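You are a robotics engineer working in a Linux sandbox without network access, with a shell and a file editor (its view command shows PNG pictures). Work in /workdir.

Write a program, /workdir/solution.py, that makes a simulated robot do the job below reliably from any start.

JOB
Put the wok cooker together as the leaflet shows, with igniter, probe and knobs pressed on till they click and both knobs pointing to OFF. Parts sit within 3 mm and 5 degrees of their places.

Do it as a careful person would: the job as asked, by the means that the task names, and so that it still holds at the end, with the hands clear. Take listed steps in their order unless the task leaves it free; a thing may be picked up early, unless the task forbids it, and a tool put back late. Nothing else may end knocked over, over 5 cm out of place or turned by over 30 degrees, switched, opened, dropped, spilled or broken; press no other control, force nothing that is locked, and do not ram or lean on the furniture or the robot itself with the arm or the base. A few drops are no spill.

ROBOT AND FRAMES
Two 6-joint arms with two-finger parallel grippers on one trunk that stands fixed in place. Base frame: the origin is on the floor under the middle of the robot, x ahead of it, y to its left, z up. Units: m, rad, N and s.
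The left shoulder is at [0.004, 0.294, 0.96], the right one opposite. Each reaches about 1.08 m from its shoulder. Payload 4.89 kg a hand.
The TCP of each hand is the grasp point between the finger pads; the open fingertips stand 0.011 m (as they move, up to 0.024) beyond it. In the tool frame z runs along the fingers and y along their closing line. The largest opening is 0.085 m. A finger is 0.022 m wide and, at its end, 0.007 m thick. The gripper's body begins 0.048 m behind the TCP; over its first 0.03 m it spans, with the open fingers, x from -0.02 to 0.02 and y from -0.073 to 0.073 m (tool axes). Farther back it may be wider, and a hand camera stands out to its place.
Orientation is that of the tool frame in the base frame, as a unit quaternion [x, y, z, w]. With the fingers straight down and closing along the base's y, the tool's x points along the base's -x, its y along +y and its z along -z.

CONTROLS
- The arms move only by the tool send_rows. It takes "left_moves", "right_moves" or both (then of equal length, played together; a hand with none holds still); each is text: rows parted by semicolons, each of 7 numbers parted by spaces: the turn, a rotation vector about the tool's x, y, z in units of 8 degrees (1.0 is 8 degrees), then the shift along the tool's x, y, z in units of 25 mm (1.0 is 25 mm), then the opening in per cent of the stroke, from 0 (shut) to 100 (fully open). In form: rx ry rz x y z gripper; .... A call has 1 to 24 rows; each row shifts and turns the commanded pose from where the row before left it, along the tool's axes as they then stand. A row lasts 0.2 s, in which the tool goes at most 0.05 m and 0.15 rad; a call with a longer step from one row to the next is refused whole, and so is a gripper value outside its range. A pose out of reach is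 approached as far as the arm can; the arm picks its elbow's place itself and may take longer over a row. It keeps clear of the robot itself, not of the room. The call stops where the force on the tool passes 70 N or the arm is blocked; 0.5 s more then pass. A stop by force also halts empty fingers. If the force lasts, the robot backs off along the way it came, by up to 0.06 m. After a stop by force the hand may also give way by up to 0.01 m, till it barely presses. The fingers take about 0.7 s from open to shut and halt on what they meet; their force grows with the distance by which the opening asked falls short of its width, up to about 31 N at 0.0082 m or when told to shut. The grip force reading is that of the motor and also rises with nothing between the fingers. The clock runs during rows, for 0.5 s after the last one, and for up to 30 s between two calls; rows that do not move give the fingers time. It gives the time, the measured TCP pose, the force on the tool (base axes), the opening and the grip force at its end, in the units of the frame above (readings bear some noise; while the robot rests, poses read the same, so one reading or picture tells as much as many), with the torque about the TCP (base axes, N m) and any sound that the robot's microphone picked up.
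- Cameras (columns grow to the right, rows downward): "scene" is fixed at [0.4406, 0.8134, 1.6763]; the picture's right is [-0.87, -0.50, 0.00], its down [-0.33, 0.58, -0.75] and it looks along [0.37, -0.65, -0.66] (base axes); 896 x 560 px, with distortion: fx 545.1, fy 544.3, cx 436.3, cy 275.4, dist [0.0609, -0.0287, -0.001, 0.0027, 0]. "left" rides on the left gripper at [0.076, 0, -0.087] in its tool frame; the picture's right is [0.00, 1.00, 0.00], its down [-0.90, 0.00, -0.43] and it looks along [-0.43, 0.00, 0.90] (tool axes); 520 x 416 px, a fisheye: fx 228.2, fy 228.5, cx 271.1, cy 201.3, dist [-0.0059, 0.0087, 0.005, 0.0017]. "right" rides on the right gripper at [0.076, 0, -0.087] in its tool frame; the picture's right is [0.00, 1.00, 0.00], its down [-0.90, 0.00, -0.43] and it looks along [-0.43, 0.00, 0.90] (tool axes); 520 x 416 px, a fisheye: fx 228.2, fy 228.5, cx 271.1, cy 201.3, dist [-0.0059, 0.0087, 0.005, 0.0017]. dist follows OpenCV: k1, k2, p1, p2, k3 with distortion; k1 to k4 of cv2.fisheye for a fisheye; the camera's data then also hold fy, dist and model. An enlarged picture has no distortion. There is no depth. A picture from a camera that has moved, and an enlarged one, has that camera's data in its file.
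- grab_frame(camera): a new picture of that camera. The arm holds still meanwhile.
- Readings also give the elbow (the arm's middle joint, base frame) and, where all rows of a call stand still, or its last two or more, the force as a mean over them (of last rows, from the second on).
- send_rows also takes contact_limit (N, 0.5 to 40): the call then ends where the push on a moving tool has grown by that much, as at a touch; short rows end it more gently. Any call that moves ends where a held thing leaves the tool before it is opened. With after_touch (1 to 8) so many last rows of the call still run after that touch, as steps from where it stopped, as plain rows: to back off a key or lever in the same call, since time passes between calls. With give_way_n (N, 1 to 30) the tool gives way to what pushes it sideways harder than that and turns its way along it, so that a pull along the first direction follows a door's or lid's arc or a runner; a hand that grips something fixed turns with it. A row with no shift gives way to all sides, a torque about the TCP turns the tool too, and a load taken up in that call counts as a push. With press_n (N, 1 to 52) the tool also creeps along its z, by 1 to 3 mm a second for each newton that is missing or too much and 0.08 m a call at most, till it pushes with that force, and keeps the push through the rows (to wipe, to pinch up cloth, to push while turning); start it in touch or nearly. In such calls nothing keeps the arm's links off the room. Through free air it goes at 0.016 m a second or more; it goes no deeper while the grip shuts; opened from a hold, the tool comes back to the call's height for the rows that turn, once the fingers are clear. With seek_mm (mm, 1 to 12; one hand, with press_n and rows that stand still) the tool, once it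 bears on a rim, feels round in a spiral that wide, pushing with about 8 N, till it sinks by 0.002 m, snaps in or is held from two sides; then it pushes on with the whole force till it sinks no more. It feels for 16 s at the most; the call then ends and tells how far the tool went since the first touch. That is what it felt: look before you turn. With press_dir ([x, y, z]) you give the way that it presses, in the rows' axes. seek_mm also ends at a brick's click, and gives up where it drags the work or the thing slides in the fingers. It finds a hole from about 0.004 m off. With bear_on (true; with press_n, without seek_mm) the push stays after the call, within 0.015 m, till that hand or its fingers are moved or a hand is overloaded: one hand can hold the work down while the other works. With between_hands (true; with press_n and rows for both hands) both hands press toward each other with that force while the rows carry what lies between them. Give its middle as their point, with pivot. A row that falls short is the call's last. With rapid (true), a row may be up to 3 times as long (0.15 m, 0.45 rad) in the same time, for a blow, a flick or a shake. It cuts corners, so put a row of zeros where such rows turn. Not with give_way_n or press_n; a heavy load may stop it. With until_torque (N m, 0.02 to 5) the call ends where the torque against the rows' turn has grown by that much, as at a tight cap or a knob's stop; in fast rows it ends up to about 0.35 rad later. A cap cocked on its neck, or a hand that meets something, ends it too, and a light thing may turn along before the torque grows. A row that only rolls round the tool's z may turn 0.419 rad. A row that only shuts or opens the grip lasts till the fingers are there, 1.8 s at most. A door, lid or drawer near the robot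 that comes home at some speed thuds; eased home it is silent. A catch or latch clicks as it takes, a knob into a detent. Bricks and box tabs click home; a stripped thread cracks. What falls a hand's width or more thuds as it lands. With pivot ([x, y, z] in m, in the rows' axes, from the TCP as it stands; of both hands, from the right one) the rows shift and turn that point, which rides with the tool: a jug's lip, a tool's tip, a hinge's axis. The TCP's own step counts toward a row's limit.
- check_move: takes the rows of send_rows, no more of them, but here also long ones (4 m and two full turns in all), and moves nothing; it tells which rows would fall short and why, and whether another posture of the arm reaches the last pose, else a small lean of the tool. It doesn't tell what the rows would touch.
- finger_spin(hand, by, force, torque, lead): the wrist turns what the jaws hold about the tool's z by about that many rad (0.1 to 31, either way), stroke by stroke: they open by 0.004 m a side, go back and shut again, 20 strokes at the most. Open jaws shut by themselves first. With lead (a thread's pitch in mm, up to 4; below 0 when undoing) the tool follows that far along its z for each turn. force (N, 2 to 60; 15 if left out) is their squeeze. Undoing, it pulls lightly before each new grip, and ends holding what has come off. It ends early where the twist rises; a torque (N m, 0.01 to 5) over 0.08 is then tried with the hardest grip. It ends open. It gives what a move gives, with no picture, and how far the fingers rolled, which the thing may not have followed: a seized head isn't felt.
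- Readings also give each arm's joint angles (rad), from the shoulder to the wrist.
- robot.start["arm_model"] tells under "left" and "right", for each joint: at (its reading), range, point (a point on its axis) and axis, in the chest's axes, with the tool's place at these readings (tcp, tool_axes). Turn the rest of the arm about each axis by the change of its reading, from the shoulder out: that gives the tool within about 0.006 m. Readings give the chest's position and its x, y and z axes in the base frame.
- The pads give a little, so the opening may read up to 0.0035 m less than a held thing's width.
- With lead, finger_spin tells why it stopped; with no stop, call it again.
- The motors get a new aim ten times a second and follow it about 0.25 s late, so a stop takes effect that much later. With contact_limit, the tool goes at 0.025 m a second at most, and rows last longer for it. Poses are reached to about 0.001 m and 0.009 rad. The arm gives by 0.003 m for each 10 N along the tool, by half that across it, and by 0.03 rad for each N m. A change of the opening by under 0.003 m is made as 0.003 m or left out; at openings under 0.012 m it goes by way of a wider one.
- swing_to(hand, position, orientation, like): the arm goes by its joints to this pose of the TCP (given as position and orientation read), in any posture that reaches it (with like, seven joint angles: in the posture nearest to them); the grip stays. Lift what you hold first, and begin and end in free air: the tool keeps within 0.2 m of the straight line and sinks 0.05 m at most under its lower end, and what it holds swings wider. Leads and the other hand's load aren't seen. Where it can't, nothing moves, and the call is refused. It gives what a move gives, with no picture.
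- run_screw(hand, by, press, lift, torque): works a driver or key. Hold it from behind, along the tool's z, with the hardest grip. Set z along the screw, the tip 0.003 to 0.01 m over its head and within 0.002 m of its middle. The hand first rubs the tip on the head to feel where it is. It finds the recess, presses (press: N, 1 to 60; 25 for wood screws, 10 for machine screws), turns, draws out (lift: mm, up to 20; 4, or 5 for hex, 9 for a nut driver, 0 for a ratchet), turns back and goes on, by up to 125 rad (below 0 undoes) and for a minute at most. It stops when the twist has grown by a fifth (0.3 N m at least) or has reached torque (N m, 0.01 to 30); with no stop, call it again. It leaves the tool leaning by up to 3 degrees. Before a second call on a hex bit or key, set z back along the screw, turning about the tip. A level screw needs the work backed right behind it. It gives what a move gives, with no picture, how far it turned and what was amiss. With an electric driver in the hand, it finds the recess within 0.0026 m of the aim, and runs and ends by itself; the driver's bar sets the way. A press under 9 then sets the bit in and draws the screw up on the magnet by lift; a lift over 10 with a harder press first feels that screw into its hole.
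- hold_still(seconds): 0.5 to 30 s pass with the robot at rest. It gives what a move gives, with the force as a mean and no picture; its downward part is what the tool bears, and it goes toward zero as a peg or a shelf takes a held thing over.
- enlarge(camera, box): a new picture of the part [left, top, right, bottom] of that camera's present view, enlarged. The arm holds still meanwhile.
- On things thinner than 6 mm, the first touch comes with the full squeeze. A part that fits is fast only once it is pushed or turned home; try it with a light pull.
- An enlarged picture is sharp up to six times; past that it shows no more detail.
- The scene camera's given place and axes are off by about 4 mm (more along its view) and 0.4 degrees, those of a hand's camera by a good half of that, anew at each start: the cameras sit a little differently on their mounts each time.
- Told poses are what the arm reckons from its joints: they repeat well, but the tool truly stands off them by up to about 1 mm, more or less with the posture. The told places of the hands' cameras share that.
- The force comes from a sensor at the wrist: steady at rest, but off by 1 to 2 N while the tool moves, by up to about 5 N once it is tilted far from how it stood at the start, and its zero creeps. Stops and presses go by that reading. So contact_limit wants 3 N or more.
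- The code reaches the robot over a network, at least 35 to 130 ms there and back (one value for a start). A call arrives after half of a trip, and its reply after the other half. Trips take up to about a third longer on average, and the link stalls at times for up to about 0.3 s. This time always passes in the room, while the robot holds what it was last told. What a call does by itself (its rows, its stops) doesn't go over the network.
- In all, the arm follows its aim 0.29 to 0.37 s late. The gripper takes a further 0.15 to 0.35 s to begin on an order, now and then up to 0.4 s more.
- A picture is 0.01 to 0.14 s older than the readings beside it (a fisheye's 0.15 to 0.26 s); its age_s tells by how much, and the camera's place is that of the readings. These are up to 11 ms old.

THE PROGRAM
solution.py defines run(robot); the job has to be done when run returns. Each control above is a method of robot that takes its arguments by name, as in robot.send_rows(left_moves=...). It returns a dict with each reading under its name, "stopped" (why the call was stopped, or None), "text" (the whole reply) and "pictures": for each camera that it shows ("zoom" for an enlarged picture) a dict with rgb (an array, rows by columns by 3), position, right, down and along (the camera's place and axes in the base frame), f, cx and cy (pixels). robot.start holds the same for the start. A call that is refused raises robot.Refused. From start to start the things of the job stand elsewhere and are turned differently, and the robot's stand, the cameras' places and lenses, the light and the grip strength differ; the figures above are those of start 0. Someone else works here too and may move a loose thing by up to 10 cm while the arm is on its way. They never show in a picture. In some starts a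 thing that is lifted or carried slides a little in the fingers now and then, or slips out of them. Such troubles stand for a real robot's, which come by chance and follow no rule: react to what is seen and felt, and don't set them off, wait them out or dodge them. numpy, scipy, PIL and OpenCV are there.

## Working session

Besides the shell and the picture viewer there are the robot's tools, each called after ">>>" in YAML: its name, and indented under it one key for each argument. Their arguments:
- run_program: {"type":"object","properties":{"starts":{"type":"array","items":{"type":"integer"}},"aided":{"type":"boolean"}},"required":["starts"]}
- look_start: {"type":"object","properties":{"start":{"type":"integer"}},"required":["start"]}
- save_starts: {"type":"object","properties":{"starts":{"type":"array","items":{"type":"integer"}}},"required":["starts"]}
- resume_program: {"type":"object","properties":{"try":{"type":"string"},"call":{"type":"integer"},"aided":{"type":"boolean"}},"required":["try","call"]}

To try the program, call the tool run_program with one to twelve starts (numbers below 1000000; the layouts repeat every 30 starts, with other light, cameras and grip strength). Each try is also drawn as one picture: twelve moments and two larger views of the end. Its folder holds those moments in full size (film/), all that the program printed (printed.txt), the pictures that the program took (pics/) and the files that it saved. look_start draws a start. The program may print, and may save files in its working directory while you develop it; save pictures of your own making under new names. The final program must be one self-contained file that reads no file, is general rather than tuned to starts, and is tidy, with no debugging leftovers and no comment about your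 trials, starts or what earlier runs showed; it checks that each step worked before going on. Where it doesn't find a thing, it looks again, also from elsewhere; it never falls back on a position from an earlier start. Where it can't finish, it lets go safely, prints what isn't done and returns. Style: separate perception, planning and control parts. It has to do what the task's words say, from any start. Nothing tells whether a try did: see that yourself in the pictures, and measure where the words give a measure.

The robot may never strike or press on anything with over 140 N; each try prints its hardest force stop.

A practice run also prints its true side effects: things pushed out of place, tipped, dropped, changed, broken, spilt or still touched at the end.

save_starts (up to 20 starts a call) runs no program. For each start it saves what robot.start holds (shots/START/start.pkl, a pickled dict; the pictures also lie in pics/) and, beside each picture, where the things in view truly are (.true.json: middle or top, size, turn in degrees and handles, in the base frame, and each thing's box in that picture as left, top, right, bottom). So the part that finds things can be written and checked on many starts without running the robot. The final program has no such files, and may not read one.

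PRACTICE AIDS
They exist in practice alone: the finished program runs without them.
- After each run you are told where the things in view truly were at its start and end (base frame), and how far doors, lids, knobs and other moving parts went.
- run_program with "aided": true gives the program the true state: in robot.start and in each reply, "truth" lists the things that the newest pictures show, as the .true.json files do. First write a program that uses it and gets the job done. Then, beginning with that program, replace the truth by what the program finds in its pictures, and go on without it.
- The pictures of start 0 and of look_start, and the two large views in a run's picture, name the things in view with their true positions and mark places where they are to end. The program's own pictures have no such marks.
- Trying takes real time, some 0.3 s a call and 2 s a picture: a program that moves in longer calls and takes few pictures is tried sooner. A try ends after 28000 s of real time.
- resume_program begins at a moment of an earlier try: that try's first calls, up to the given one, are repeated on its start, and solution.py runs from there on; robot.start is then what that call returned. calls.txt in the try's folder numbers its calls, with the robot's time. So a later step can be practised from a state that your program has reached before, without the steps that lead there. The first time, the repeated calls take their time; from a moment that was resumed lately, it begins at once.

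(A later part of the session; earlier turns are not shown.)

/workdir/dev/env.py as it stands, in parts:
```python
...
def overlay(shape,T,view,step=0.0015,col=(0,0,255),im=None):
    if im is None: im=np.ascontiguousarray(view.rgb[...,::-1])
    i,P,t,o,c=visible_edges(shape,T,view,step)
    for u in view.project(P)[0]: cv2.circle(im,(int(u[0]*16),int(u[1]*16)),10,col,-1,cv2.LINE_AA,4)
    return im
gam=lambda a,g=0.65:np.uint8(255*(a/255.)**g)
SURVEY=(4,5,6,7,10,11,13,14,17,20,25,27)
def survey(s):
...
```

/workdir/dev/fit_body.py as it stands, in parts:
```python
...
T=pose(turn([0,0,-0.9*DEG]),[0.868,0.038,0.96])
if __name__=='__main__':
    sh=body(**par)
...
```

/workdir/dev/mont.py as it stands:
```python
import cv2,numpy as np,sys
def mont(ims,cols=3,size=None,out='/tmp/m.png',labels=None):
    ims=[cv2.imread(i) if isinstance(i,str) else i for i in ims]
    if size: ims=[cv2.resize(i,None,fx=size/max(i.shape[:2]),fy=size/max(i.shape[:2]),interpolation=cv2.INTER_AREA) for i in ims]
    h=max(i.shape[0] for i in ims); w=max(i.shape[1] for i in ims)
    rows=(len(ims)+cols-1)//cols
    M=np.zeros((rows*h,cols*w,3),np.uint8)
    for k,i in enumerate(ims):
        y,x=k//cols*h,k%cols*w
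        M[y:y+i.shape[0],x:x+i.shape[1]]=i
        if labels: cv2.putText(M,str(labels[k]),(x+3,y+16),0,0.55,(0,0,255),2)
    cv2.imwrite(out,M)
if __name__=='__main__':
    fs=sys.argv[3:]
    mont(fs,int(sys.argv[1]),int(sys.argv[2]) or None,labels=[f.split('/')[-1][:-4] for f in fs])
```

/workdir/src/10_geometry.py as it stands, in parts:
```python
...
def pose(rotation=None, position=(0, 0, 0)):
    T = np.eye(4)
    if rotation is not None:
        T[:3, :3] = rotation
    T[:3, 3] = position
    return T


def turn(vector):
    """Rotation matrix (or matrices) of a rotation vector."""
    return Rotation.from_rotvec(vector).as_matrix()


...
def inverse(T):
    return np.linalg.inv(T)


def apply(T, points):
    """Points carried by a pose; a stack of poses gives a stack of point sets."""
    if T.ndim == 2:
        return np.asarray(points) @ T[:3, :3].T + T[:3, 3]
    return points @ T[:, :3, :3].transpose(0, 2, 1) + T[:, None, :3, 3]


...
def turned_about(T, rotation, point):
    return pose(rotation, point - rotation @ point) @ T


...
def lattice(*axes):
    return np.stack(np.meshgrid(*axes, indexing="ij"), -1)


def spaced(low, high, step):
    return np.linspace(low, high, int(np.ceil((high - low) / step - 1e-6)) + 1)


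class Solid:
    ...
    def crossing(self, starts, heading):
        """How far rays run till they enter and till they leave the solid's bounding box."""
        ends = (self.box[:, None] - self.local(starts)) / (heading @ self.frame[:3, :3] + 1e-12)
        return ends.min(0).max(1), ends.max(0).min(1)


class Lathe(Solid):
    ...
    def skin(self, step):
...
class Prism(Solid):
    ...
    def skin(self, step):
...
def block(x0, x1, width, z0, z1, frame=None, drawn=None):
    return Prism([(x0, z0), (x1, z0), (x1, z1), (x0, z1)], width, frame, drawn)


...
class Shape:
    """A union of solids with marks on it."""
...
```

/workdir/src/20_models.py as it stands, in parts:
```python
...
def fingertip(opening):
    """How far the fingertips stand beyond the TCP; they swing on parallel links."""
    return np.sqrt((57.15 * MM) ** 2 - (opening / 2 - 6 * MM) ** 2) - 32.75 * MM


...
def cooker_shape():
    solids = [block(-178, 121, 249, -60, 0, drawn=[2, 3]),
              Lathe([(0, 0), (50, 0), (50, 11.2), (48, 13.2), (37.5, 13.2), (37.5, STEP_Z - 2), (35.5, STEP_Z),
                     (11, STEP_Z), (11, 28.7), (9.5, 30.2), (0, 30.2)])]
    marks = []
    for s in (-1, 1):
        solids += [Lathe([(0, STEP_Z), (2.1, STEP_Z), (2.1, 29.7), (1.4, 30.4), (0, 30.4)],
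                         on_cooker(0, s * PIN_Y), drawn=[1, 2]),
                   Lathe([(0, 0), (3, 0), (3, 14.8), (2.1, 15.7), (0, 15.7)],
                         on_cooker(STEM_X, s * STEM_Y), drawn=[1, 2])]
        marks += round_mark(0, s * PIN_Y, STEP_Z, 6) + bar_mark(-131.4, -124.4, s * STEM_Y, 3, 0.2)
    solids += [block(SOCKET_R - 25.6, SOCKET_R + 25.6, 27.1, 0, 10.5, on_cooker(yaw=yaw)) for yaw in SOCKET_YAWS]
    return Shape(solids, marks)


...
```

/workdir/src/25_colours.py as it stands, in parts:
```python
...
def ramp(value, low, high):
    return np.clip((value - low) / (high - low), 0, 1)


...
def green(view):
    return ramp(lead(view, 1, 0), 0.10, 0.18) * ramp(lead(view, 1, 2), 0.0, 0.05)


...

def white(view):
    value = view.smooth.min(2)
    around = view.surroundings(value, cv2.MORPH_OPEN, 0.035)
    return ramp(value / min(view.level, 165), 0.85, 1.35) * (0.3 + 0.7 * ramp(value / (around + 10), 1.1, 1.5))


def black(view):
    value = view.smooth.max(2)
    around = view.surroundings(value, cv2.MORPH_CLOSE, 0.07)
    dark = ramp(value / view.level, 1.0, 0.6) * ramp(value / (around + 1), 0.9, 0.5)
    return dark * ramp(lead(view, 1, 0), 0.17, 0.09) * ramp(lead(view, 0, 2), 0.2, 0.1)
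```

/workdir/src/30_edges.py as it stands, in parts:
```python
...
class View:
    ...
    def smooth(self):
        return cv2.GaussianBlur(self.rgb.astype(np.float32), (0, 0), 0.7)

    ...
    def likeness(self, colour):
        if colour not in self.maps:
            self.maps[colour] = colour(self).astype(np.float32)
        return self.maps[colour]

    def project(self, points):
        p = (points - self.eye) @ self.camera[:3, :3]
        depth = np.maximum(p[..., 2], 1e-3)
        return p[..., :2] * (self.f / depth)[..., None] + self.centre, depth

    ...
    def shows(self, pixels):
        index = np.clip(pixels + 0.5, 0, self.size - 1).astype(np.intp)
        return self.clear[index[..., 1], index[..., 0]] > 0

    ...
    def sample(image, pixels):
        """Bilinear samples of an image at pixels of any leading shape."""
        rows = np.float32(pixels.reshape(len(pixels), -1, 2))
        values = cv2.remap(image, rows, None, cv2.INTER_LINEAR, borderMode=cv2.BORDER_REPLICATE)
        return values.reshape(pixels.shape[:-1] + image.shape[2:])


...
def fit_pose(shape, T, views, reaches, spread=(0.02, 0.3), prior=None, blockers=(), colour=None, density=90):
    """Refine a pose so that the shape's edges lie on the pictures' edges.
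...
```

View /tmp/m.png

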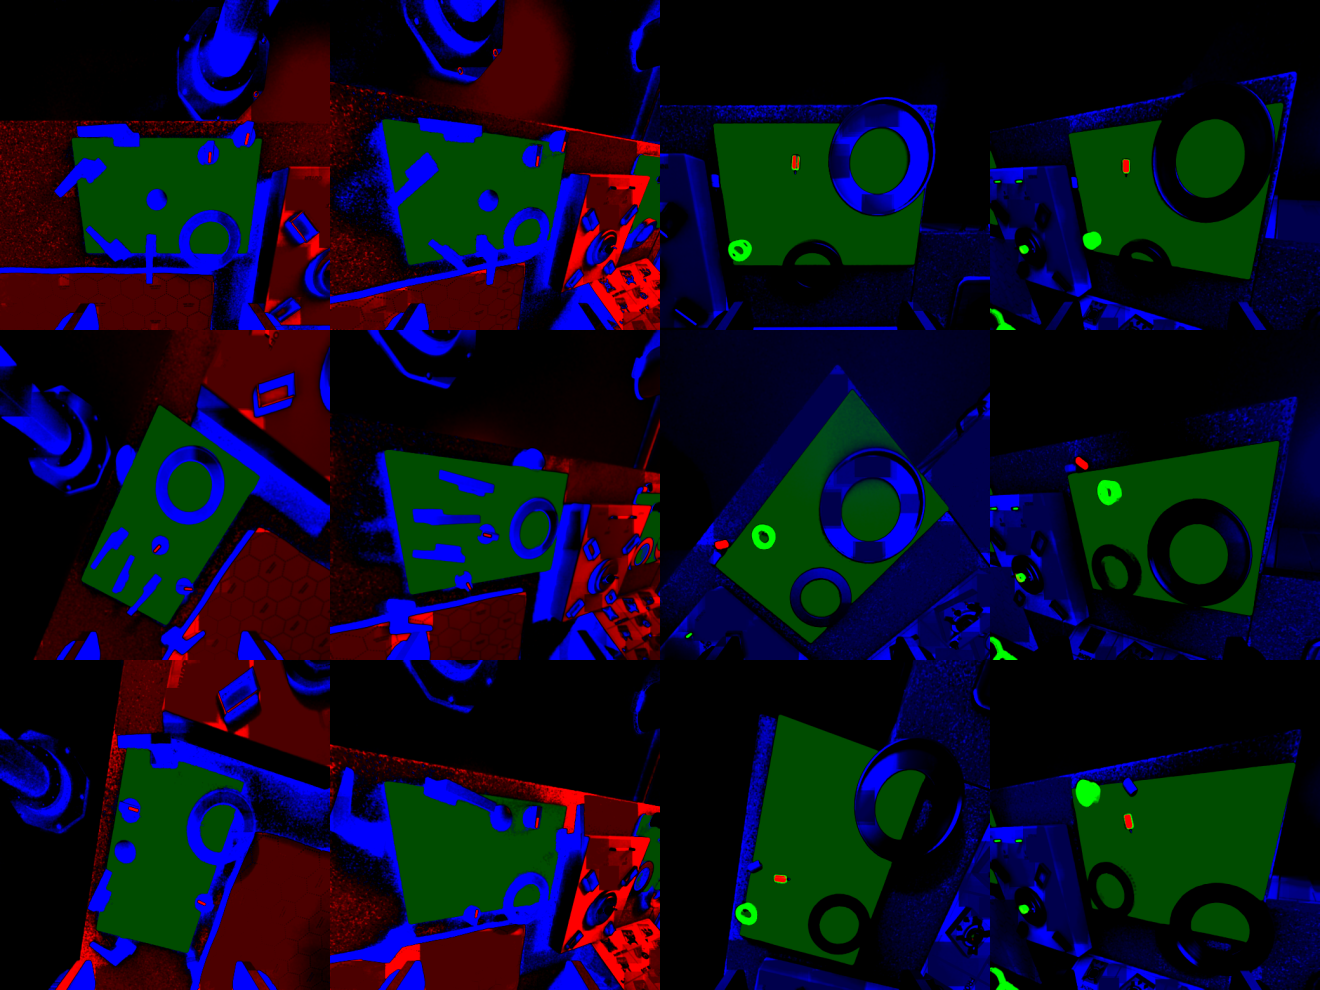

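```bash
cd /workdir && cat > src/27_kinds.py <<'E'
# ======================================================================================
# Models: how each kind of part looks, rests, is gripped and is seated
# ======================================================================================

PAD_CORNER, PAD_FLAT = 5 * MM, 6 * MM  # the radius of a pad's end corners; half the flat between them


@dataclass
class Grip:
    tool: np.ndarray  # the tool's pose in the part's frame
    width: float
    cost: float


def grip_at(point, approach, closing, width, cost, across=0.0, behind=PAD_CORNER):
    """Both ways round of a grip that has a given place of the pad (across it, behind its tip) at a point."""
    for side in (1, -1):
        R = np.column_stack([side * np.cross(closing, approach), side * closing, approach])
        offset = np.array([side * across, 0, fingertip(width) - behind])
        yield Grip(pose(R, point - R @ offset), width, cost)


def corner_grips(point, closing, width, lowest, leans, cost=0.0):
    """Grips from above, leaning about the closing line, whose lower pad corner reaches down to a height (mm)."""
    for lean in np.array(leans) * DEG:
        approach = turn(closing * lean) @ -UP
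        across = PAD_FLAT * np.clip(1.5 * np.sin(lean), -1, 1)
        height = lowest * MM + PAD_CORNER + (PAD_FLAT - abs(across)) * abs(np.sin(lean))
        yield from grip_at(np.append(np.array(point) * MM, height), approach, closing, width * MM,
                           cost + 0.5 * lean ** 2, across)


def plug_grips():
    """Across the sleeve, slanting between side and tip, so that one grip serves it lying and standing."""
    for slant in np.array([0, 15, 25, 35, 45, 55, 65]) * DEG:
        corner = np.array([0.3 * MM, 0, (7.5 + 12 * np.cos(slant)) * MM if slant else 16 * MM])
        approach = -np.cos(slant) * EX - np.sin(slant) * UP
        yield from grip_at(corner, approach, EY, 14 * MM, 0.3, -PAD_FLAT)
    yield from corner_grips((0, 0), EY, 14, 6, (0, -15))


def support_grips():
    for lean in np.arange(-75, 76, 12.5) * DEG:
        yield from grip_at(np.array([4, 0, 46]) * MM, turn(EY * lean) @ -UP, EY, 12 * MM, 0.5 * lean ** 2, 0, 12 * MM)
    for lean in (-75, -60, -45, 45, 60, 75):
        yield from corner_grips((0, -2 * np.sign(lean)), EX, 44, 2, [lean], 1.0)


LEANS = (0, 12, -12, 24, -24, 36, -36, 48, -48, 60, -60)


@dataclass(eq=False)
class Kind:
    name: str
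    shape: Shape
    colour: object   # its likeness function; None for bare steel, which is found by its rims
    rests: tuple     # attitudes in which it may lie, as rotation vectors in degrees
    grips: list
    round: bool = True
    rims: tuple = ()   # (radius, height) in mm
    spots: tuple = ()  # (colour, points in mm) that tell it from similar things


def knob_grips():
    for lowest, cost in ((9.5, 0), (14, 0.6)):
        yield from corner_grips((0, 0), EY, 13.7, lowest, LEANS, cost)
    yield from corner_grips((0, 0), EX, 35.4, 11, LEANS, 0.5)


def round_grips(middle, width, lowest):
    """Across a round part or its wall; the shallower grips serve where the deep ones lack room."""
    return [grip for k, low in enumerate(lowest) for grip in corner_grips((0, middle), EY, width, low, LEANS, 0.7 * k)]


UPRIGHT, ON_SIDE = (0, 0, 0), (0, 90, 0)
IGNITER = Kind("igniter", PLUG, white, (ON_SIDE, UPRIGHT), list(plug_grips()))
PROBE = Kind("flame probe", PLUG, copper, (ON_SIDE, UPRIGHT), list(plug_grips()))
DRIP_BOWL = Kind("drip bowl", BOWL, None, (UPRIGHT,), round_grips(84.3, 3.5, (6.8,)), rims=((84.5, 15.7), (50.8, 2)))
SMALL_CROWN = Kind("brass crown", BRASS_CROWN, brass, (UPRIGHT, (0, 30, 0), ON_SIDE), round_grips(0, 38, (7, 13)))
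LARGE_CROWN = Kind("grey crown", GREY_CROWN, None, (UPRIGHT,), round_grips(47.4, 19.2, (7.5,)),
                   rims=((57, 19.6), (38.2, 19.6)))
FLAME_CAP = Kind("flame cap", CAP, black, (UPRIGHT, (0, 28, 0)), round_grips(0, 39, (5.5, 8)))
FLAME_RING = Kind("flame ring", RING, black, (UPRIGHT,), round_grips(50.5, 21.8, (2.5,)))
FINGER = Kind("support finger", SUPPORT, black, (UPRIGHT, (0, 48, 0), (93, 0, 0), (-93, 0, 0), (0, -103, 0)),
              list(support_grips()), round=False)
GAS_KNOB = Kind("knob", KNOB, black, (UPRIGHT, (30, 0, 0), (-30, 0, 0), (0, 30, 0), (0, -30, 0)), list(knob_grips()),
                round=False, spots=((white, [(x, 0, 24) for x in (2, 6, 10, 15)]),))


E
cat > src/35_scene.py <<'E'
# ======================================================================================
# Perception: the scene and the search for things in it
# ======================================================================================

BOARD_HEIGHT = 12 * MM
BOARDS = [Shape([block(-width / 2, width / 2, length, -12, 0, drawn=[2, 3])])
          for width, length in ((239, 359), (209, 339))]
COOKER_SPOTS = ((brass, [(0, 0, 30)]), (brass, [(STEM_X, STEM_Y, 9)]), (brass, [(STEM_X, -STEM_Y, 9)]),
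                (copper, [(0, -PIN_Y, STEP_Z)]))


@dataclass(eq=False)
class Part:
    kind: Kind
    pose: np.ndarray
    seat: object = None  # where it has been fitted

    @property
    def middle(self):
        return apply(self.pose, self.kind.shape.middle)


class Scene:
    """What is known of the cooker, the drying boards and the parts."""

    def __init__(self, cooker):
        self.cooker = cooker
        self.counter = cooker[2, 3] - COOKER_HEIGHT
        self.boards = {}  # shape -> pose
        self.parts = []

    @property
    def middle(self):
        return apply(self.cooker, COOKER.middle * [1, 1, 0])

    def fixtures(self):
        return [(COOKER, self.cooker), *self.boards.items()]

    def things(self, *left_out):
        return self.fixtures() + [(p.kind.shape, p.pose) for p in self.parts if p not in left_out]

    def distance(self, points, things, far=0.02):
        """Distance from the points to the counter and the things; it is exact up to far."""
        distance = points[:, 2] - self.counter
        for shape, T in things:
            low, high = shape.bounds
            corners = apply(T, lattice(*zip(low, high)).reshape(-1, 3))
            near = np.flatnonzero(points[:, 2] < corners[:, 2].max() + far)
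            near = near[np.all(np.abs(points[near, :2] - corners[:, :2].mean(0))
                               < np.ptp(corners[:, :2], axis=0) / 2 + far, axis=1)]
            if len(near):
                distance[near] = np.minimum(distance[near], shape.distance(apply(inverse(T), points[near])))
        return distance


def spot_match(spots, poses, views, slack):
    """How well coloured spots show in the views, for each of the poses; they may be off by slack (m)."""
    total = 0
    for (colour, points), view in itertools.product(spots, views):
        size = int(2 * slack * view.f / view.distance) | 1
        image = cv2.dilate(view.likeness(colour), np.ones((size, size), np.uint8)) * view.clear
        index = np.clip(view.project(apply(poses, np.array(points) * MM))[0] + 0.5, 0, view.size - 1).astype(np.intp)
        total = total + image[index[..., 1], index[..., 0]].mean(1)
    return total / (len(spots) * len(views))


def poses_from(rotations, positions):
    poses = np.zeros((len(positions), 4, 4))
    poses[:, :3, :3], poses[:, :3, 3], poses[:, 3, 3] = rotations, positions, 1
    return poses


def distinct(shape, poses, scores, count, apart, is_round=False):
    """Indices of the best poses of which no two put the shape in nearly the same place."""
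    marks = shape.middle + shape.radius * np.array([UP, -UP] if is_round else [UP, -UP, EX, -EX]) * 0.7
    order = np.argsort(-scores)[:4000]
    places, chosen = apply(poses[order], marks), []
    while len(order) and len(chosen) < count:
        chosen.append(order[0])
        keep = np.linalg.norm(places - places[0], axis=2).max(1) > apart
        order, places = order[keep], places[keep]
    return chosen


def find_cooker(view, heights):
    """The best fit of the cooker in a view: its brass boss and stems suggest poses, and its edges decide."""
    size = max(int(8 * MM * view.f / view.distance), 2)
    solid = cv2.erode(view.likeness(brass), np.ones((size, size), np.uint8)) * view.clear
    blobs = cv2.connectedComponentsWithStats(np.uint8(solid > 0.5))[3][1:30]
    rays = np.column_stack([(blobs - view.centre) / view.f, np.ones(len(blobs))]) @ view.camera[:3, :3].T
    yaws = turn(np.arange(0, 360, 1.5)[:, None] * DEG * UP)
    poses = [poses_from(yaws, np.tile(view.eye + ray * (z + 25 * MM - view.eye[2]) / ray[2] - 25 * MM * UP, (240, 1)))
             for ray in rays if ray[2] < -0.2 for z in heights]
    if not poses:
        return None
    poses = np.concatenate(poses)
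    scores = spot_match(COOKER_SPOTS, poses, [view], 2.5 * MM) + spot_match(COOKER_SPOTS, poses, [view], 6 * MM)
    fits = [fit_pose(COOKER, poses[i], [view], np.array([10, 6, 4, 2, 1.5]) * MM, (0.02, (0.002, 0.002, 0.1)))
            for i in distinct(COOKER, poses, scores, 6, 0.012)]
    return max(fits, key=lambda fit: fit.support)


def overhead(view, image, low, high, z, cell):
    """An image of a view laid onto a level plane, indexed by x and y; also where it is seen."""
    points = lattice(np.arange(low[0], high[0], cell), np.arange(low[1], high[1], cell), [z])[:, :, 0]
    pixels = view.project(points)[0]
    return view.sample(image, pixels), view.shows(pixels)


def find_board(scene, views, low, high):
    """Shape and fit of the green board that fills most of the region."""
    z, cell = scene.counter + BOARD_HEIGHT, 2 * MM
    maps, seen = zip(*(overhead(view, view.likeness(green), low, high, z, cell) for view in views))
    mask = np.sum(np.multiply(maps, seen), 0) > 0.6 * np.maximum(np.sum(seen, 0), 1)
    mask = cv2.morphologyEx(np.uint8(mask), cv2.MORPH_OPEN, np.ones((4, 4), np.uint8))
    labels, count = ndimage.label(ndimage.binary_dilation(mask, iterations=12))
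    if not count:
        return None
    cells = np.argwhere(mask & (labels == 1 + np.argmax(np.bincount(labels.ravel())[1:])))
    centre, size, angle = cv2.minAreaRect(np.float32(cells))
    T = pose(turn(UP * (angle + 90 * (size[0] > size[1])) * DEG), [*(low[:2] + np.array(centre) * cell), z])
    fits = [(shape, fit_pose(shape, T, views, np.array([10, 5, 3]) * MM, ((0.02, 0.02, 1e-4), (1e-4, 1e-4, 0.1)),
                             blockers=[(COOKER, scene.cooker)], colour=green, density=160)) for shape in BOARDS]
    return max(fits, key=lambda item: item[1].contour)


class Hull:
    """How surely each cell of a region is filled with a colour: every view that sees it has to show that colour."""

    CELL = 2.5 * MM

    def __init__(self, scene, views, colour, low, high):
        self.low = np.array([low[0], low[1], scene.counter])
        grid = lattice(*(np.arange(a, b, self.CELL, dtype=np.float32) for a, b in zip(self.low, high)))
        self.values = np.zeros(grid.shape[:3], np.float32)
        points, live = grid.reshape(-1, 3), np.arange(grid[..., 0].size)
        total, least, seen = np.zeros(len(live)), np.ones(len(live)), np.zeros(len(live))
        to_cooker = inverse(scene.cooker)
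        for view in views:
            index = np.clip(view.project(points[live])[0] + 0.5, 0, view.size - 1).astype(np.intp)
            value, shown = (image[index[:, 1], index[:, 0]] for image in (view.likeness(colour), view.clear > 0))
            local = apply(to_cooker, points[live])
            enter, leave = COOKER.solids[0].crossing(local, apply(to_cooker, view.eye) - local)
            shown &= (enter > leave) | (leave < 0)
            cells = live[shown]
            total[cells] += value[shown]
            least[cells] = np.minimum(least[cells], value[shown])
            seen[cells] += 1
            live = live[seen[live] - total[live] < 1.8]
        mean = total[live] / np.maximum(seen[live], 1)
        self.values.flat[live] = (0.5 * least[live] + 0.5 * mean ** 3) * (seen[live] >= min(2, len(views)))
        self.values[[0, -1]] = self.values[:, [0, -1]] = self.values[:, :, [0, -1]] = 0
        for shape, T in scene.things():
            self.erase(shape, T)

    def erase(self, shape, T):
        cells = np.argwhere(self.values > 0)
        cells = cells[np.linalg.norm(self.low + cells * self.CELL - apply(T, shape.middle), axis=1) < shape.radius + 0.01]
        inside = shape.distance(apply(inverse(T), self.low + cells * self.CELL)) < (0 if shape in BOARDS else 2.5 * MM)
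        self.values[tuple(cells[inside].T)] = 0

    def at(self, points):
        index = np.clip(((points - self.low) / self.CELL + 0.5).astype(np.intp), 0, np.array(self.values.shape) - 1)
        return self.values[index[..., 0], index[..., 1], index[..., 2]]

    def match(self, shape, poses):
        inside, around = probe_points(shape)
        return self.at(apply(poses, inside)).mean(1) - 0.8 * self.at(apply(poses, around)).mean(1)

    def resting_poses(self, kind, levels):
        """Poses in which the part would rest on one of the levels with its inside in the colour."""
        inside = probe_points(kind.shape)[0][:12]
        anchors = self.low[:2] + np.argwhere(self.values[::2, ::2].max(2) > 0.3) * 2 * self.CELL
        found = [np.zeros((0, 4, 4))]
        for rest in kind.rests:
            R = turn(np.array(rest) * DEG)
            lift = -(kind.shape.skin(4 * MM) @ R[2]).min()
            count = 1 if kind.round and not any(rest) else 40 if kind.shape.radius > 0.04 else 16
            for yawed, level in itertools.product(turn(np.arange(count)[:, None] * 2 * np.pi / count * UP) @ R, levels):
                offsets = inside @ yawed.T
                positions = np.column_stack([anchors - offsets[0, :2], np.full(len(anchors), level + lift)])
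                positions = positions[self.at(positions + offsets[0]) > 0.2]
                filled = self.at(positions[:, None] + offsets).mean(1)
                best = np.argsort(-filled)[:max(2400 // count, 150)]
                found.append(poses_from(yawed, positions[best[filled[best] > 0.25]]))
        return np.concatenate(found)


@lru_cache(None)
def probe_points(shape):
    """Points spread through a shape's inside, and through a shell around it."""
    low, high = shape.bounds
    points = lattice(*(spaced(a - 8 * MM, b + 8 * MM, 1.5 * MM) for a, b in zip(low, high))).reshape(-1, 3)
    distance = shape.distance(points)

    def spread(points, count):
        chosen, gap = [len(points) // 2], np.full(len(points), np.inf)
        while len(chosen) < count:
            gap = np.minimum(gap, np.linalg.norm(points - points[chosen[-1]], axis=1))
            chosen.append(np.argmax(gap))
        return points[chosen]

    return spread(points[distance < -1.4 * MM], 60), spread(points[np.abs(distance - 5.5 * MM) < 1.5 * MM], 90)


def climb(shape, T, score, random):
    """A better pose near T by random steps that shrink."""
    for size in (1, 1, 0.7, 0.5, 0.35, 0.25):
        steps = random.normal(size=(70, 6)) * size * np.repeat([2.5 * MM, min(4 * MM / shape.radius, 0.2)], 3)
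        steps[0] = 0
        rotations = turn(steps[:, 3:]) @ T[:3, :3]
        poses = poses_from(rotations, apply(T, shape.middle) + steps[:, :3] - rotations @ shape.middle)
        T = poses[np.argmax(score(poses))]
    return T


def rim_poses(kind, scene, views, low, high, levels):
    """Poses of a steel ring where edges in the views run round circles of its rims' sizes."""
    cell, poses = 2 * MM, []
    for level in levels:
        votes = np.zeros(1)
        for view, (radius, z) in itertools.product(views, np.array(kind.rims) * MM):
            image, seen = overhead(view, np.log(view.smooth + 20), low, high, level + z, cell)
            gradient = cv2.Sobel(image, -1, 0, 1) + 1j * cv2.Sobel(image, -1, 1, 0)
            doubled = np.mean(gradient ** 2, 2) * ndimage.binary_erosion(seen)
            doubled /= np.abs(doubled) + 0.4
            span = np.arange(-int(radius / cell) - 4, int(radius / cell) + 5)
            offset = span[:, None] + 1j * span
            ring = np.exp(-0.5 * ((np.abs(offset) - radius / cell) / 1.2) ** 2)
            kernel = ring / ring.sum() * np.exp(2j * np.angle(offset))
            vote = sum(cv2.filter2D(part(doubled), -1, part(kernel), borderType=cv2.BORDER_CONSTANT)
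                       for part in (np.real, np.imag))
            votes = votes + cv2.dilate(vote, np.ones((3, 3), np.uint8)) + vote
        peaks = np.argwhere(votes == ndimage.maximum_filter(votes, 7))
        for peak in peaks[np.argsort(-votes[tuple(peaks.T)])[:3]]:
            poses.append(pose(None, [*(low[:2] + peak * cell), level]))
    return poses


def resting_gap(scene, kind, T, left_out=()):
    """How far the part would hover over (or sink into) what lies under it."""
    return scene.distance(apply(T, kind.shape.skin(4 * MM)), scene.things(*left_out)).min()


def fit_part(kind, T, views, scene, reaches=(5, 3, 1.5, 1), spread=(0.01, 0.25), left_out=()):
    middle = apply(T, kind.shape.middle)
    blockers = [(shape, place) for shape, place in scene.things(*left_out) if shape not in BOARDS
                and np.linalg.norm(apply(place, shape.middle) - middle) < shape.radius + kind.shape.radius + 0.05]
    return fit_pose(kind.shape, T, views, np.array(reaches) * MM, spread, blockers=blockers, colour=kind.colour)


def find_parts(kind, count, scene, views, low, high, hull, levels):
    """Add up to count parts of a kind to the scene; gives them with their scores."""
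    random = np.random.default_rng(0)

    def looks(poses):
        stripe = spot_match(kind.spots, poses, views, 1.5 * MM) - 0.5 if kind.spots else 0
        return hull.match(kind.shape, poses) + 0.5 * stripe

    def merit(fit):
        gap = resting_gap(scene, kind, fit.pose)
        colour = 0.5 if hull is None else looks(fit.pose[None])[0]
        return fit.contour + colour - 60 * np.clip(abs(gap) - 2.5 * MM, 0, 0.01)

    if hull is None:
        starts = rim_poses(kind, scene, views, low, high, levels)
        fits = [fit_part(kind, T, views, scene, (12, 8, 5, 3, 1.5)) for T in starts]
    else:
        poses = hull.resting_poses(kind, levels)
        if not len(poses):
            return []
        chosen = distinct(kind.shape, poses, looks(poses), 30 * count, 0.35 * kind.shape.radius, kind.round)
        poses = np.array([climb(kind.shape, poses[i], looks, random) for i in chosen])
        chosen = distinct(kind.shape, poses, looks(poses), 5 + 5 * count, 0.2 * kind.shape.radius, kind.round)
        fits = [fit_part(kind, poses[i], views, scene) for i in chosen]
    found = []
    for _ in range(count):
        fit = max(fits, key=merit)
        fit = max([fit] + [fit_part(kind, T, views, scene) for T in rival_poses(kind, fit.pose)], key=merit)
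        found.append((Part(kind, fit.pose), merit(fit), fit))
        scene.parts.append(found[-1][0])
        if hull is not None:
            hull.erase(kind.shape, fit.pose)
    return found


def rival_poses(kind, T):
    """Poses that look much like T: tipped a little, or end for end."""
    middle, angle = apply(T, kind.shape.middle), min(6 * MM / kind.shape.radius, 0.3)
    rotations = [turn(axis * angle) for axis in (EX, EY, -EX, -EY)]
    if kind.shape is PLUG:
        ends = turned_about(T, turn(UP * np.pi), apply(T, 10 * MM * UP))
        return [ends] + [turned_about(S, turn(UP * a), middle) for S in (T, ends) for a in (-0.35, 0.35)]
    return [turned_about(T, R, middle) for R in rotations]


E
cat > dev/t_detect.py <<'E'
exec(open('/workdir/dev/env.py').read())
NAMES={'igniter':IGNITER,'probe':PROBE,'bowl':DRIP_BOWL,'brass':SMALL_CROWN,'grey':LARGE_CROWN,'cap':FLAME_CAP,'flame ring':FLAME_RING,'support':FINGER,'knob':GAS_KNOB}
def report(kind,found,tr,verbose):
    out=[]
    for p,m,f in found:
        c=[t for t in tr if any(k in t['name'] and v is kind for k,v in NAMES.items())]
        if not c: out.append(f'{kind.name}?'); continue
        t=min(c,key=lambda t:np.linalg.norm(t['centre']-p.middle)); e=np.linalg.norm(t['centre']-p.middle)*1000
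        tilt=np.degrees(np.arccos(p.pose[2,2])); bad=e>4 or abs(tilt-t['tilt'])>8
        if kind is GAS_KNOB and t['tilt']<5: bad|=abs((np.degrees(np.arctan2(p.pose[1,0],p.pose[0,0]))-t['yaw']-90+180)%360-180)>8
        out.append(f"{kind.name.split()[-1][:4]} {m:.2f}"+(f" !!e{e:.0f} t{tilt:.0f}/{t['tilt']} c{f.contour:.2f}" if bad else ''))
    return out
if __name__=='__main__':
  ims=[]; scenes={}
  for s in ([int(a) for a in sys.argv[1:]] or SURVEY):
    V,tr=survey(s); t0=time.time()
    f=find_cooker(V[0],(.94,.96,.98)); f2=fit_pose(COOKER,f.pose,[V[0],V[2]],(.003,.002,.001),(0.02,(0.002,0.002,0.1)))
    sc=Scene(f2.pose); out=[f'{s}: ck {f.support:.2f} z{f2.pose[2,3]:.4f}']; c=sc.middle
    for idx,y0,y1,kinds in (([3,4,5],.1,.58,[(DRIP_BOWL,1),(LARGE_CROWN,1),(SMALL_CROWN,1),(PROBE,1),(IGNITER,1)]),([6,7,8,9],-.62,-.1,[(FLAME_RING,1),(FINGER,4),(GAS_KNOB,2),(FLAME_CAP,1)])):
        vs=[V[i] for i in idx]; low=c+[-.28,y0,0]; high=c+[.2,y1,0]; high[2]=sc.counter+.085
        sh,bf=find_board(sc,vs,low,high); sc.boards[sh]=bf.pose; out.append(f'board{BOARDS.index(sh)} {bf.contour:.2f}')
        hulls={}
        for kind,n in kinds:
            if kind.colour and kind.colour not in hulls: hulls[kind.colour]=Hull(sc,vs,kind.colour,low,high)
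            out+=report(kind,find_parts(kind,n,sc,vs,low,high,hulls.get(kind.colour),(sc.counter,sc.counter+BOARD_HEIGHT)),tr,0)
        im=gam(vs[1].rgb[...,::-1]).copy()
        for shp,T in sc.things(): overlay(shp,T,vs[1],.004,im=im)
        ims.append(im)
    print(' | '.join(out),f'{time.time()-t0:.0f}s',flush=True)
  mont(ims[:6],3,500)
E
python3 dev/t_detect.py
```

```text
4: ck 0.60 z0.9555 | board0 0.40 | bowl 1.22 | crow 1.10 | crow 1.42 | prob 1.07 !!e2 t27/88 c0.43 | igni 1.22 | board1 0.36 | ring 1.08 | fing 1.56 | fing 1.53 | fing 1.50 | fing 1.41 | knob 1.27 | knob 1.26 | cap 1.57 11s
5: ck 0.62 z0.9546 | board0 0.45 | bowl 1.10 | crow 1.13 | crow 1.52 | prob 1.45 | igni 1.33 | board1 0.32 | ring 1.05 | fing 1.39 | fing 1.31 | fing 1.30 | fing 1.26 | knob 1.25 | knob 0.80 | cap 0.98 !!e251 t61/38 c0.27 11sTraceback (most recent call last):
  File "/workdir/dev/t_detect.py", line 21, in <module>
    sh,bf=find_board(sc,vs,low,high); sc.boards[sh]=bf.pose; out.append(f'board{BOARDS.index(sh)} {bf.contour:.2f}')
    ^^^^^
TypeError: cannot unpack non-iterable NoneType object
```

```bash
cd /workdir && cat > /tmp/c.py <<'E'
exec(open('/workdir/dev/env.py').read())
ims=[]
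for s in SURVEY:
    V,tr=survey(s); t=[t for t in tr if 'body' in t['name']][0]
    T=pose(turn(UP*(t['yaw']+90)*DEG),[*t['centre'][:2],.96])@pose(None,[.0168,0,0])
    f=find_cooker(V[0],(.94,.96,.98)); f2=fit_pose(COOKER,f.pose,[V[0],V[2]],(.008,.005,.003,.002,.001),(0.02,(0.002,0.002,0.1)))
    f3=fit_pose(COOKER,T,[V[0]],(.003,.002,.001),(0.02,(0.002,0.002,0.1)))
    print(s,*[f'{((g.pose[:3,3]-T[:3,3])*1000).round(1)} {g.support:.2f}' for g in (f,f2,f3)])
    ims.append(overlay(COOKER,f.pose,V[0],.004))
mont(ims[:4],4,380)
E
python3 /tmp/c.py
```

```text
4 [ 3.9 -4.9 -7.1] 0.60 [-0.5 -0.7 -0.8] 0.57 [ 3.9 -4.9 -7.1] 0.60
5 [ 4.3 -3.2 -7.4] 0.62 [-0.2  0.8 -0.9] 0.59 [ 4.3 -3.2 -7.4] 0.62
6 [ 444.4 -294.9   -2.4] 0.29 [ 442.2 -294.2   -1.6] 0.28 [-0.4 -1.  -0.5] 0.65
7 [-0.9 -1.2 -2. ] 0.66 [-0.9 -1.4 -1.9] 0.63 [-0.9 -1.2 -2. ] 0.66
10 [ 355.4 -254.2    9.3] 0.33 [ 369.9 -260.4    2.9] 0.29 [-0.9  1.   1.2] 0.62
11 [ 517.4 -394.   -29.3] 0.31 [ 526.7 -398.   -34. ] 0.31 [ 0.7  1.8 -0.3] 0.56
13 [ 4.2 -5.2 -7.5] 0.59 [-0.  -1.8 -0.8] 0.59 [-0.4 -1.4  0. ] 0.59
14 [ 2.   0.9 -0.7] 0.60 [ 2.   0.7 -1.1] 0.59 [ 2.   0.9 -0.7] 0.60
17 [ 0.1  0.5 -1.8] 0.65 [-0.1  0.3 -1.1] 0.63 [ 0.1  0.5 -1.8] 0.65
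20 [ 6.7 -3.2 -5.8] 0.59 [-0.5 -0.8 -0.6] 0.57 [-0.7  0.2  0.6] 0.58
25 [ 5.  -3.7 -6.6] 0.62 [-0.7 -0.2 -0.8] 0.62 [-1.4 -0.1  0.6] 0.64
27 [ 1.6 -0.7  0. ] 0.59 [ 1.7 -0.7 -0.1] 0.60 [ 1.6 -0.7 -0. ] 0.59
```

View /tmp/m.png

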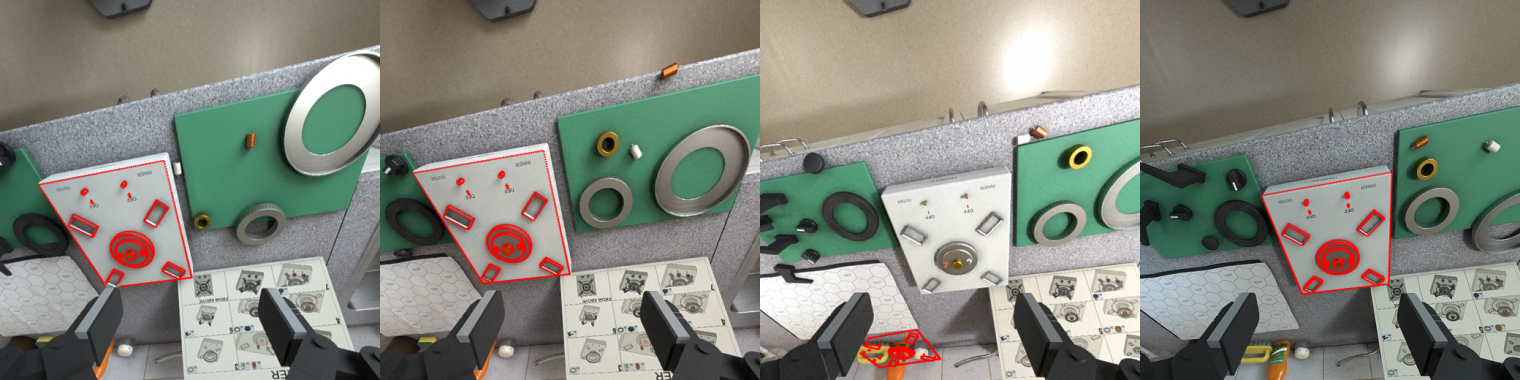

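```bash
cd /workdir && sed -i 's/block(-178, 121, 249, -60, 0, drawn=\[2, 3\])/block(-178, 121, 249, -60, 0, drawn=[])/' src/20_models.py && sed -i 's/size = max(int(8 \* MM \* view.f \/ view.distance), 2)/size = max(int(5 * MM * view.f \/ view.distance), 2)/; s/\[3\]\[1:30\]/[3][1:80]/' src/35_scene.py && python3 /tmp/c.py
```

```text
4 [-0.3 -1.7 -1.2] 0.63 [-0.7 -0.7 -0.2] 0.57 [-0.3 -1.7 -1.2] 0.63
5 [-0.1  0.1 -1. ] 0.68 [-0.4  0.8 -0.2] 0.61 [-0.   0.  -1.1] 0.68
6 [ 326.6 -239.9   23.5] 0.27 [ 326.5 -239.9   23.4] 0.27 [ 0.  -1.3 -0.7] 0.60
7 [ 449.9 -310.4    6.4] 0.33 [ 446.5 -309.6    9.1] 0.33 [-0.5 -1.5 -2.1] 0.63
10 [ 296.5 -222.4   35.2] 0.35 [ 289.9 -218.8   38.9] 0.29 [ 0.6 -0.3 -0.2] 0.65
11 [ 458.4 -268.4   -8.1] 0.30 [ 454.7 -266.7   -6. ] 0.30 [ 1.4  1.5 -0.5] 0.54
13 [ 0.2 -2.4 -0.9] 0.65 [-0.1 -1.9 -0.3] 0.60 [ 0.2 -2.4 -0.9] 0.65
14 [ 427.6 -258.6  -17.5] 0.27 [ 429.9 -259.8  -17.1] 0.28 [ 2.1  0.4 -0.6] 0.59
17 [-0.3  0.1 -0.9] 0.66 [-0.3  0.1 -0.3] 0.62 [-0.3  0.1 -0.9] 0.66
20 [ 310.6 -208.8   25.7] 0.34 [ 312.1 -209.2   24.9] 0.31 [ 0.3 -0.9 -0.2] 0.60
25 [-0.6 -0.9 -0. ] 0.65 [-0.8 -0.3 -0.1] 0.61 [-0.7 -0.8  0.2] 0.65
27 [ 2.  -1.4 -0.5] 0.61 [ 1.8 -1.  -0.1] 0.59 [ 1.9 -1.3 -0.4] 0.61
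```

```bash
cd /workdir && python3 - <<'E'
s=open('src/25_colours.py').read()
s=s.replace('def white(view):','''def pale(view):
    return ramp(view.smooth.min(2) / view.smooth.max(2).clip(1), 0.6, 0.75) * ramp(view.smooth.min(2), 50, 90)


def white(view):''')
open('src/25_colours.py','w').write(s)
s=open('src/35_scene.py').read()
s=s.replace('''(0, -PIN_Y, STEP_Z)]))
''','''(0, -PIN_Y, STEP_Z)]))
COOKER_TOP = ((pale, [(x, y, 0) for x in (-165, -125, -20, 20) for y in (-90, -65, 65, 90)] + [(-150, 0, 0)] * 4),)
''')
s=s.replace('''[view], 6 * MM)
''','''[view], 6 * MM)
    scores *= spot_match(COOKER_TOP, poses, [view], 0) ** 2
''')
open('src/35_scene.py','w').write(s)
E
python3 /tmp/c.py | cut -c1-60; sed -i 's/(.003,.002,.001),(0.02/(.006,.003,.002,.001),(0.02/' dev/t_detect.py; python3 dev/t_detect.py
```

```text
4 [-0.3 -1.7 -1.2] 0.63 [-0.7 -0.7 -0.2] 0.57 [-0.3 -1.7 -1.
5 [-0.1  0.1 -1. ] 0.68 [-0.4  0.8 -0.2] 0.61 [-0.   0.  -1.
6 [ 0.2 -1.3 -0.9] 0.60 [-0.6 -0.8  0.2] 0.58 [ 0.  -1.3 -0.
7 [-0.3 -1.5 -2.3] 0.64 [-1.1 -1.4 -1.1] 0.59 [-0.5 -1.5 -2.
10 [ 0.3 -0.2  0.1] 0.65 [-0.3 -0.   0.7] 0.63 [ 0.6 -0.3 -0
11 [ 1.3  1.5 -0.3] 0.54 [ 1.4  1.4 -0.6] 0.54 [ 1.4  1.5 -0
13 [ 0.2 -2.4 -0.9] 0.65 [-0.1 -1.9 -0.3] 0.60 [ 0.2 -2.4 -0
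14 [ 2.1  0.4 -0.7] 0.59 [ 1.8  0.5 -0.5] 0.57 [ 2.1  0.4 -0
17 [-0.3  0.1 -0.8] 0.66 [-0.3  0.1 -0.3] 0.62 [-0.3  0.1 -0
20 [ 0.3 -0.9 -0.2] 0.60 [-0.9 -1.1  0.2] 0.55 [ 0.3 -0.9 -0
25 [-0.6 -0.9 -0. ] 0.65 [-0.8 -0.3 -0.1] 0.61 [-0.7 -0.8  0
27 [ 2.  -1.4 -0.5] 0.61 [ 1.8 -1.  -0.1] 0.59 [ 1.9 -1.3 -0
4: ck 0.63 z0.9598 | board0 0.40 | bowl 1.22 | crow 1.21 | crow 1.51 | prob 1.10 | igni 1.25 !!e330 t115/88 c0.53 | board1 0.39 | ring 1.15 | fing 1.65 | fing 1.64 | fing 1.59 | fing 1.48 | knob 1.31 | knob 1.26 | cap 1.62 12s
5: ck 0.68 z0.9598 | board0 0.45 | bowl 1.16 | crow 1.21 | crow 1.56 !!e2 t178/0 c0.72 | prob 1.64 | igni 1.48 | board1 0.54 | ring 1.20 | fing 1.62 | fing 1.55 | fing 1.54 | fing 1.53 | knob 1.31 | knob 0.81 | cap 0.91 !!e248 t26/38 c0.27 11s
6: ck 0.60 z0.9602 | board0 0.64 | bowl 1.18 | crow 1.13 | crow 1.60 !!e0 t179/0 c0.76 | prob 1.60 | igni 1.18 !!e7 t100/90 c0.61 | board1 0.54 | ring 1.10 | fing 1.38 | fing 1.37 | fing 1.31 | fing 1.33 | knob 1.07 | knob 0.74 !!e116 t39/0 c0.19 | cap 1.44 11s
7: ck 0.64 z0.9589 | board0 0.58 | bowl 1.12 | crow 1.18 | crow 1.53 | prob 1.32 !!e3 t120/90 c0.59 | igni 1.34 | board1 0.59 | ring 1.09 | fing 1.58 | fing 1.56 | fing 1.54 | fing 1.36 | knob 1.36 | knob 1.28 | cap 1.67 11s
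10: ck 0.65 z0.9607 | board0 0.43 | bowl 1.14 | crow 1.11 | crow 1.49 | prob 1.32 | igni 1.26 | board1 0.35 | ring 1.09 | fing 1.50 | fing 1.50 | fing 1.31 | fing 0.60 | knob 1.32 | knob 1.20 | cap 1.45 10s
11: ck 0.54 z0.9595 | board0 0.51 | bowl 1.15 | crow 1.13 | crow 1.35 | prob 1.23 !!e7 t43/90 c0.45 | igni 1.71 | board1 0.47 | ring 1.05 | fing 1.60 | fing 1.53 | fing 1.52 | fing 1.47 | knob 1.30 | knob 1.01 | cap 1.57 10s
13: ck 0.65 z0.9597 | board0 0.41 | bowl 1.12 | crow 1.16 | crow 1.51 | prob 1.39 | igni 1.63 | board1 0.36 | ring 0.99 | fing 1.54 | fing 1.48 | fing 1.41 | fing 1.36 | knob 1.21 | knob 0.77 !!e73 t24/0 c0.39 | cap 0.88 !!e179 t63/0 c0.18 10s
14: ck 0.59 z0.9595 | board0 0.32 | bowl 1.06 | crow 1.11 | crow 1.35 | prob 0.92 !!e4 t133/90 c0.47 | igni 1.26 | board1 0.46 | ring 1.14 | fing 1.58 | fing 1.51 | fing 1.50 | fing 1.35 | knob 1.27 | knob 0.71 | cap 1.37 11s
17: ck 0.66 z0.9597 | board0 0.47 | bowl 1.17 | crow 1.23 | crow 1.49 | prob 0.88 !!e7 t49/90 c0.40 | igni 1.31 !!e3 t116/90 c0.54 | board1 0.45 | ring 1.17 | fing 1.61 | fing 1.55 | fing 1.41 | fing 0.72 !!e66 t108/0 c0.16 | knob 1.32 | knob 1.25 | cap 1.52 10s
20: ck 0.60 z0.9602 | board0 0.41 | bowl 1.13 | crow 1.25 | crow 1.37 | prob 1.21 | igni 1.45 | board1 0.43 | ring 1.26 | fing 1.56 | fing 1.52 | fing 1.49 | fing 1.48 | knob 1.29 | knob 1.22 | cap 1.43 10s
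25: ck 0.65 z0.9599 | board0 0.49 | bowl 1.17 | crow 1.24 | crow 1.48 | prob 1.55 | igni 1.54 | board1 0.42 | ring 1.08 | fing 1.50 | fing 1.48 | fing 1.46 | fing 1.38 | knob 0.88 !!e136 t17/0 c0.40 | knob 0.10 !!e135 t6/0 c0.41 | cap 1.00 !!e229 t17/0 c0.38 11s
27: ck 0.61 z0.9599 | board0 0.49 | bowl 1.12 | crow 1.11 | crow 1.58 | prob 1.38 | igni 1.24 | board1 0.51 | ring 1.23 | fing 1.53 | fing 1.53 | fing 1.52 | fing 1.49 | knob 1.31 | knob 0.83 !!e77 t7/32 c0.42 | cap 0.89 !!e211 t29/0 c0.21 11s
```

```bash
cd /workdir && python3 dev/t_detect.py 13 17 25 >/dev/null; cp /tmp/m.png /tmp/m1.png; cat > /tmp/c.py <<'E'
exec(open('/workdir/dev/env.py').read())
ims=[]
for s,key in ((6,'knob'),(13,'knob'),(25,'knob'),(27,'knob'),(17,'support'),(10,'support')):
    V,tr=survey(s)
    c=[t for t in tr if key in t['name']]
    t={6:lambda:max(c,key=lambda t:t['centre'][0]),13:lambda:max(c,key=lambda t:t['centre'][0]),25:lambda:min(c,key=lambda t:t['centre'][1]),27:lambda:max(c,key=lambda t:t['tilt']),17:lambda:max(c,key=lambda t:t['centre'][1]),10:lambda:max(c,key=lambda t:t['centre'][1])}[s]()
    for f in (0,1):
      for i in (6,7,8,9):
        v=V[i]; u,d=v.project(np.array(t['centre'])); r=v.f/d*(.035 if key=='knob' else .07)
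        im=gam(v.rgb[...,::-1]) if f==0 else np.uint8(255*np.dstack([black(v),green(v)*.3,white(v)]))
        ims.append(cv2.warpAffine(im,np.array([[80/r,0,80-u[0]*80/r],[0,80/r,80-u[1]*80/r]]),(160,160)))
mont(ims,8)
E
python3 /tmp/c.py
```

```text
(no output)
```

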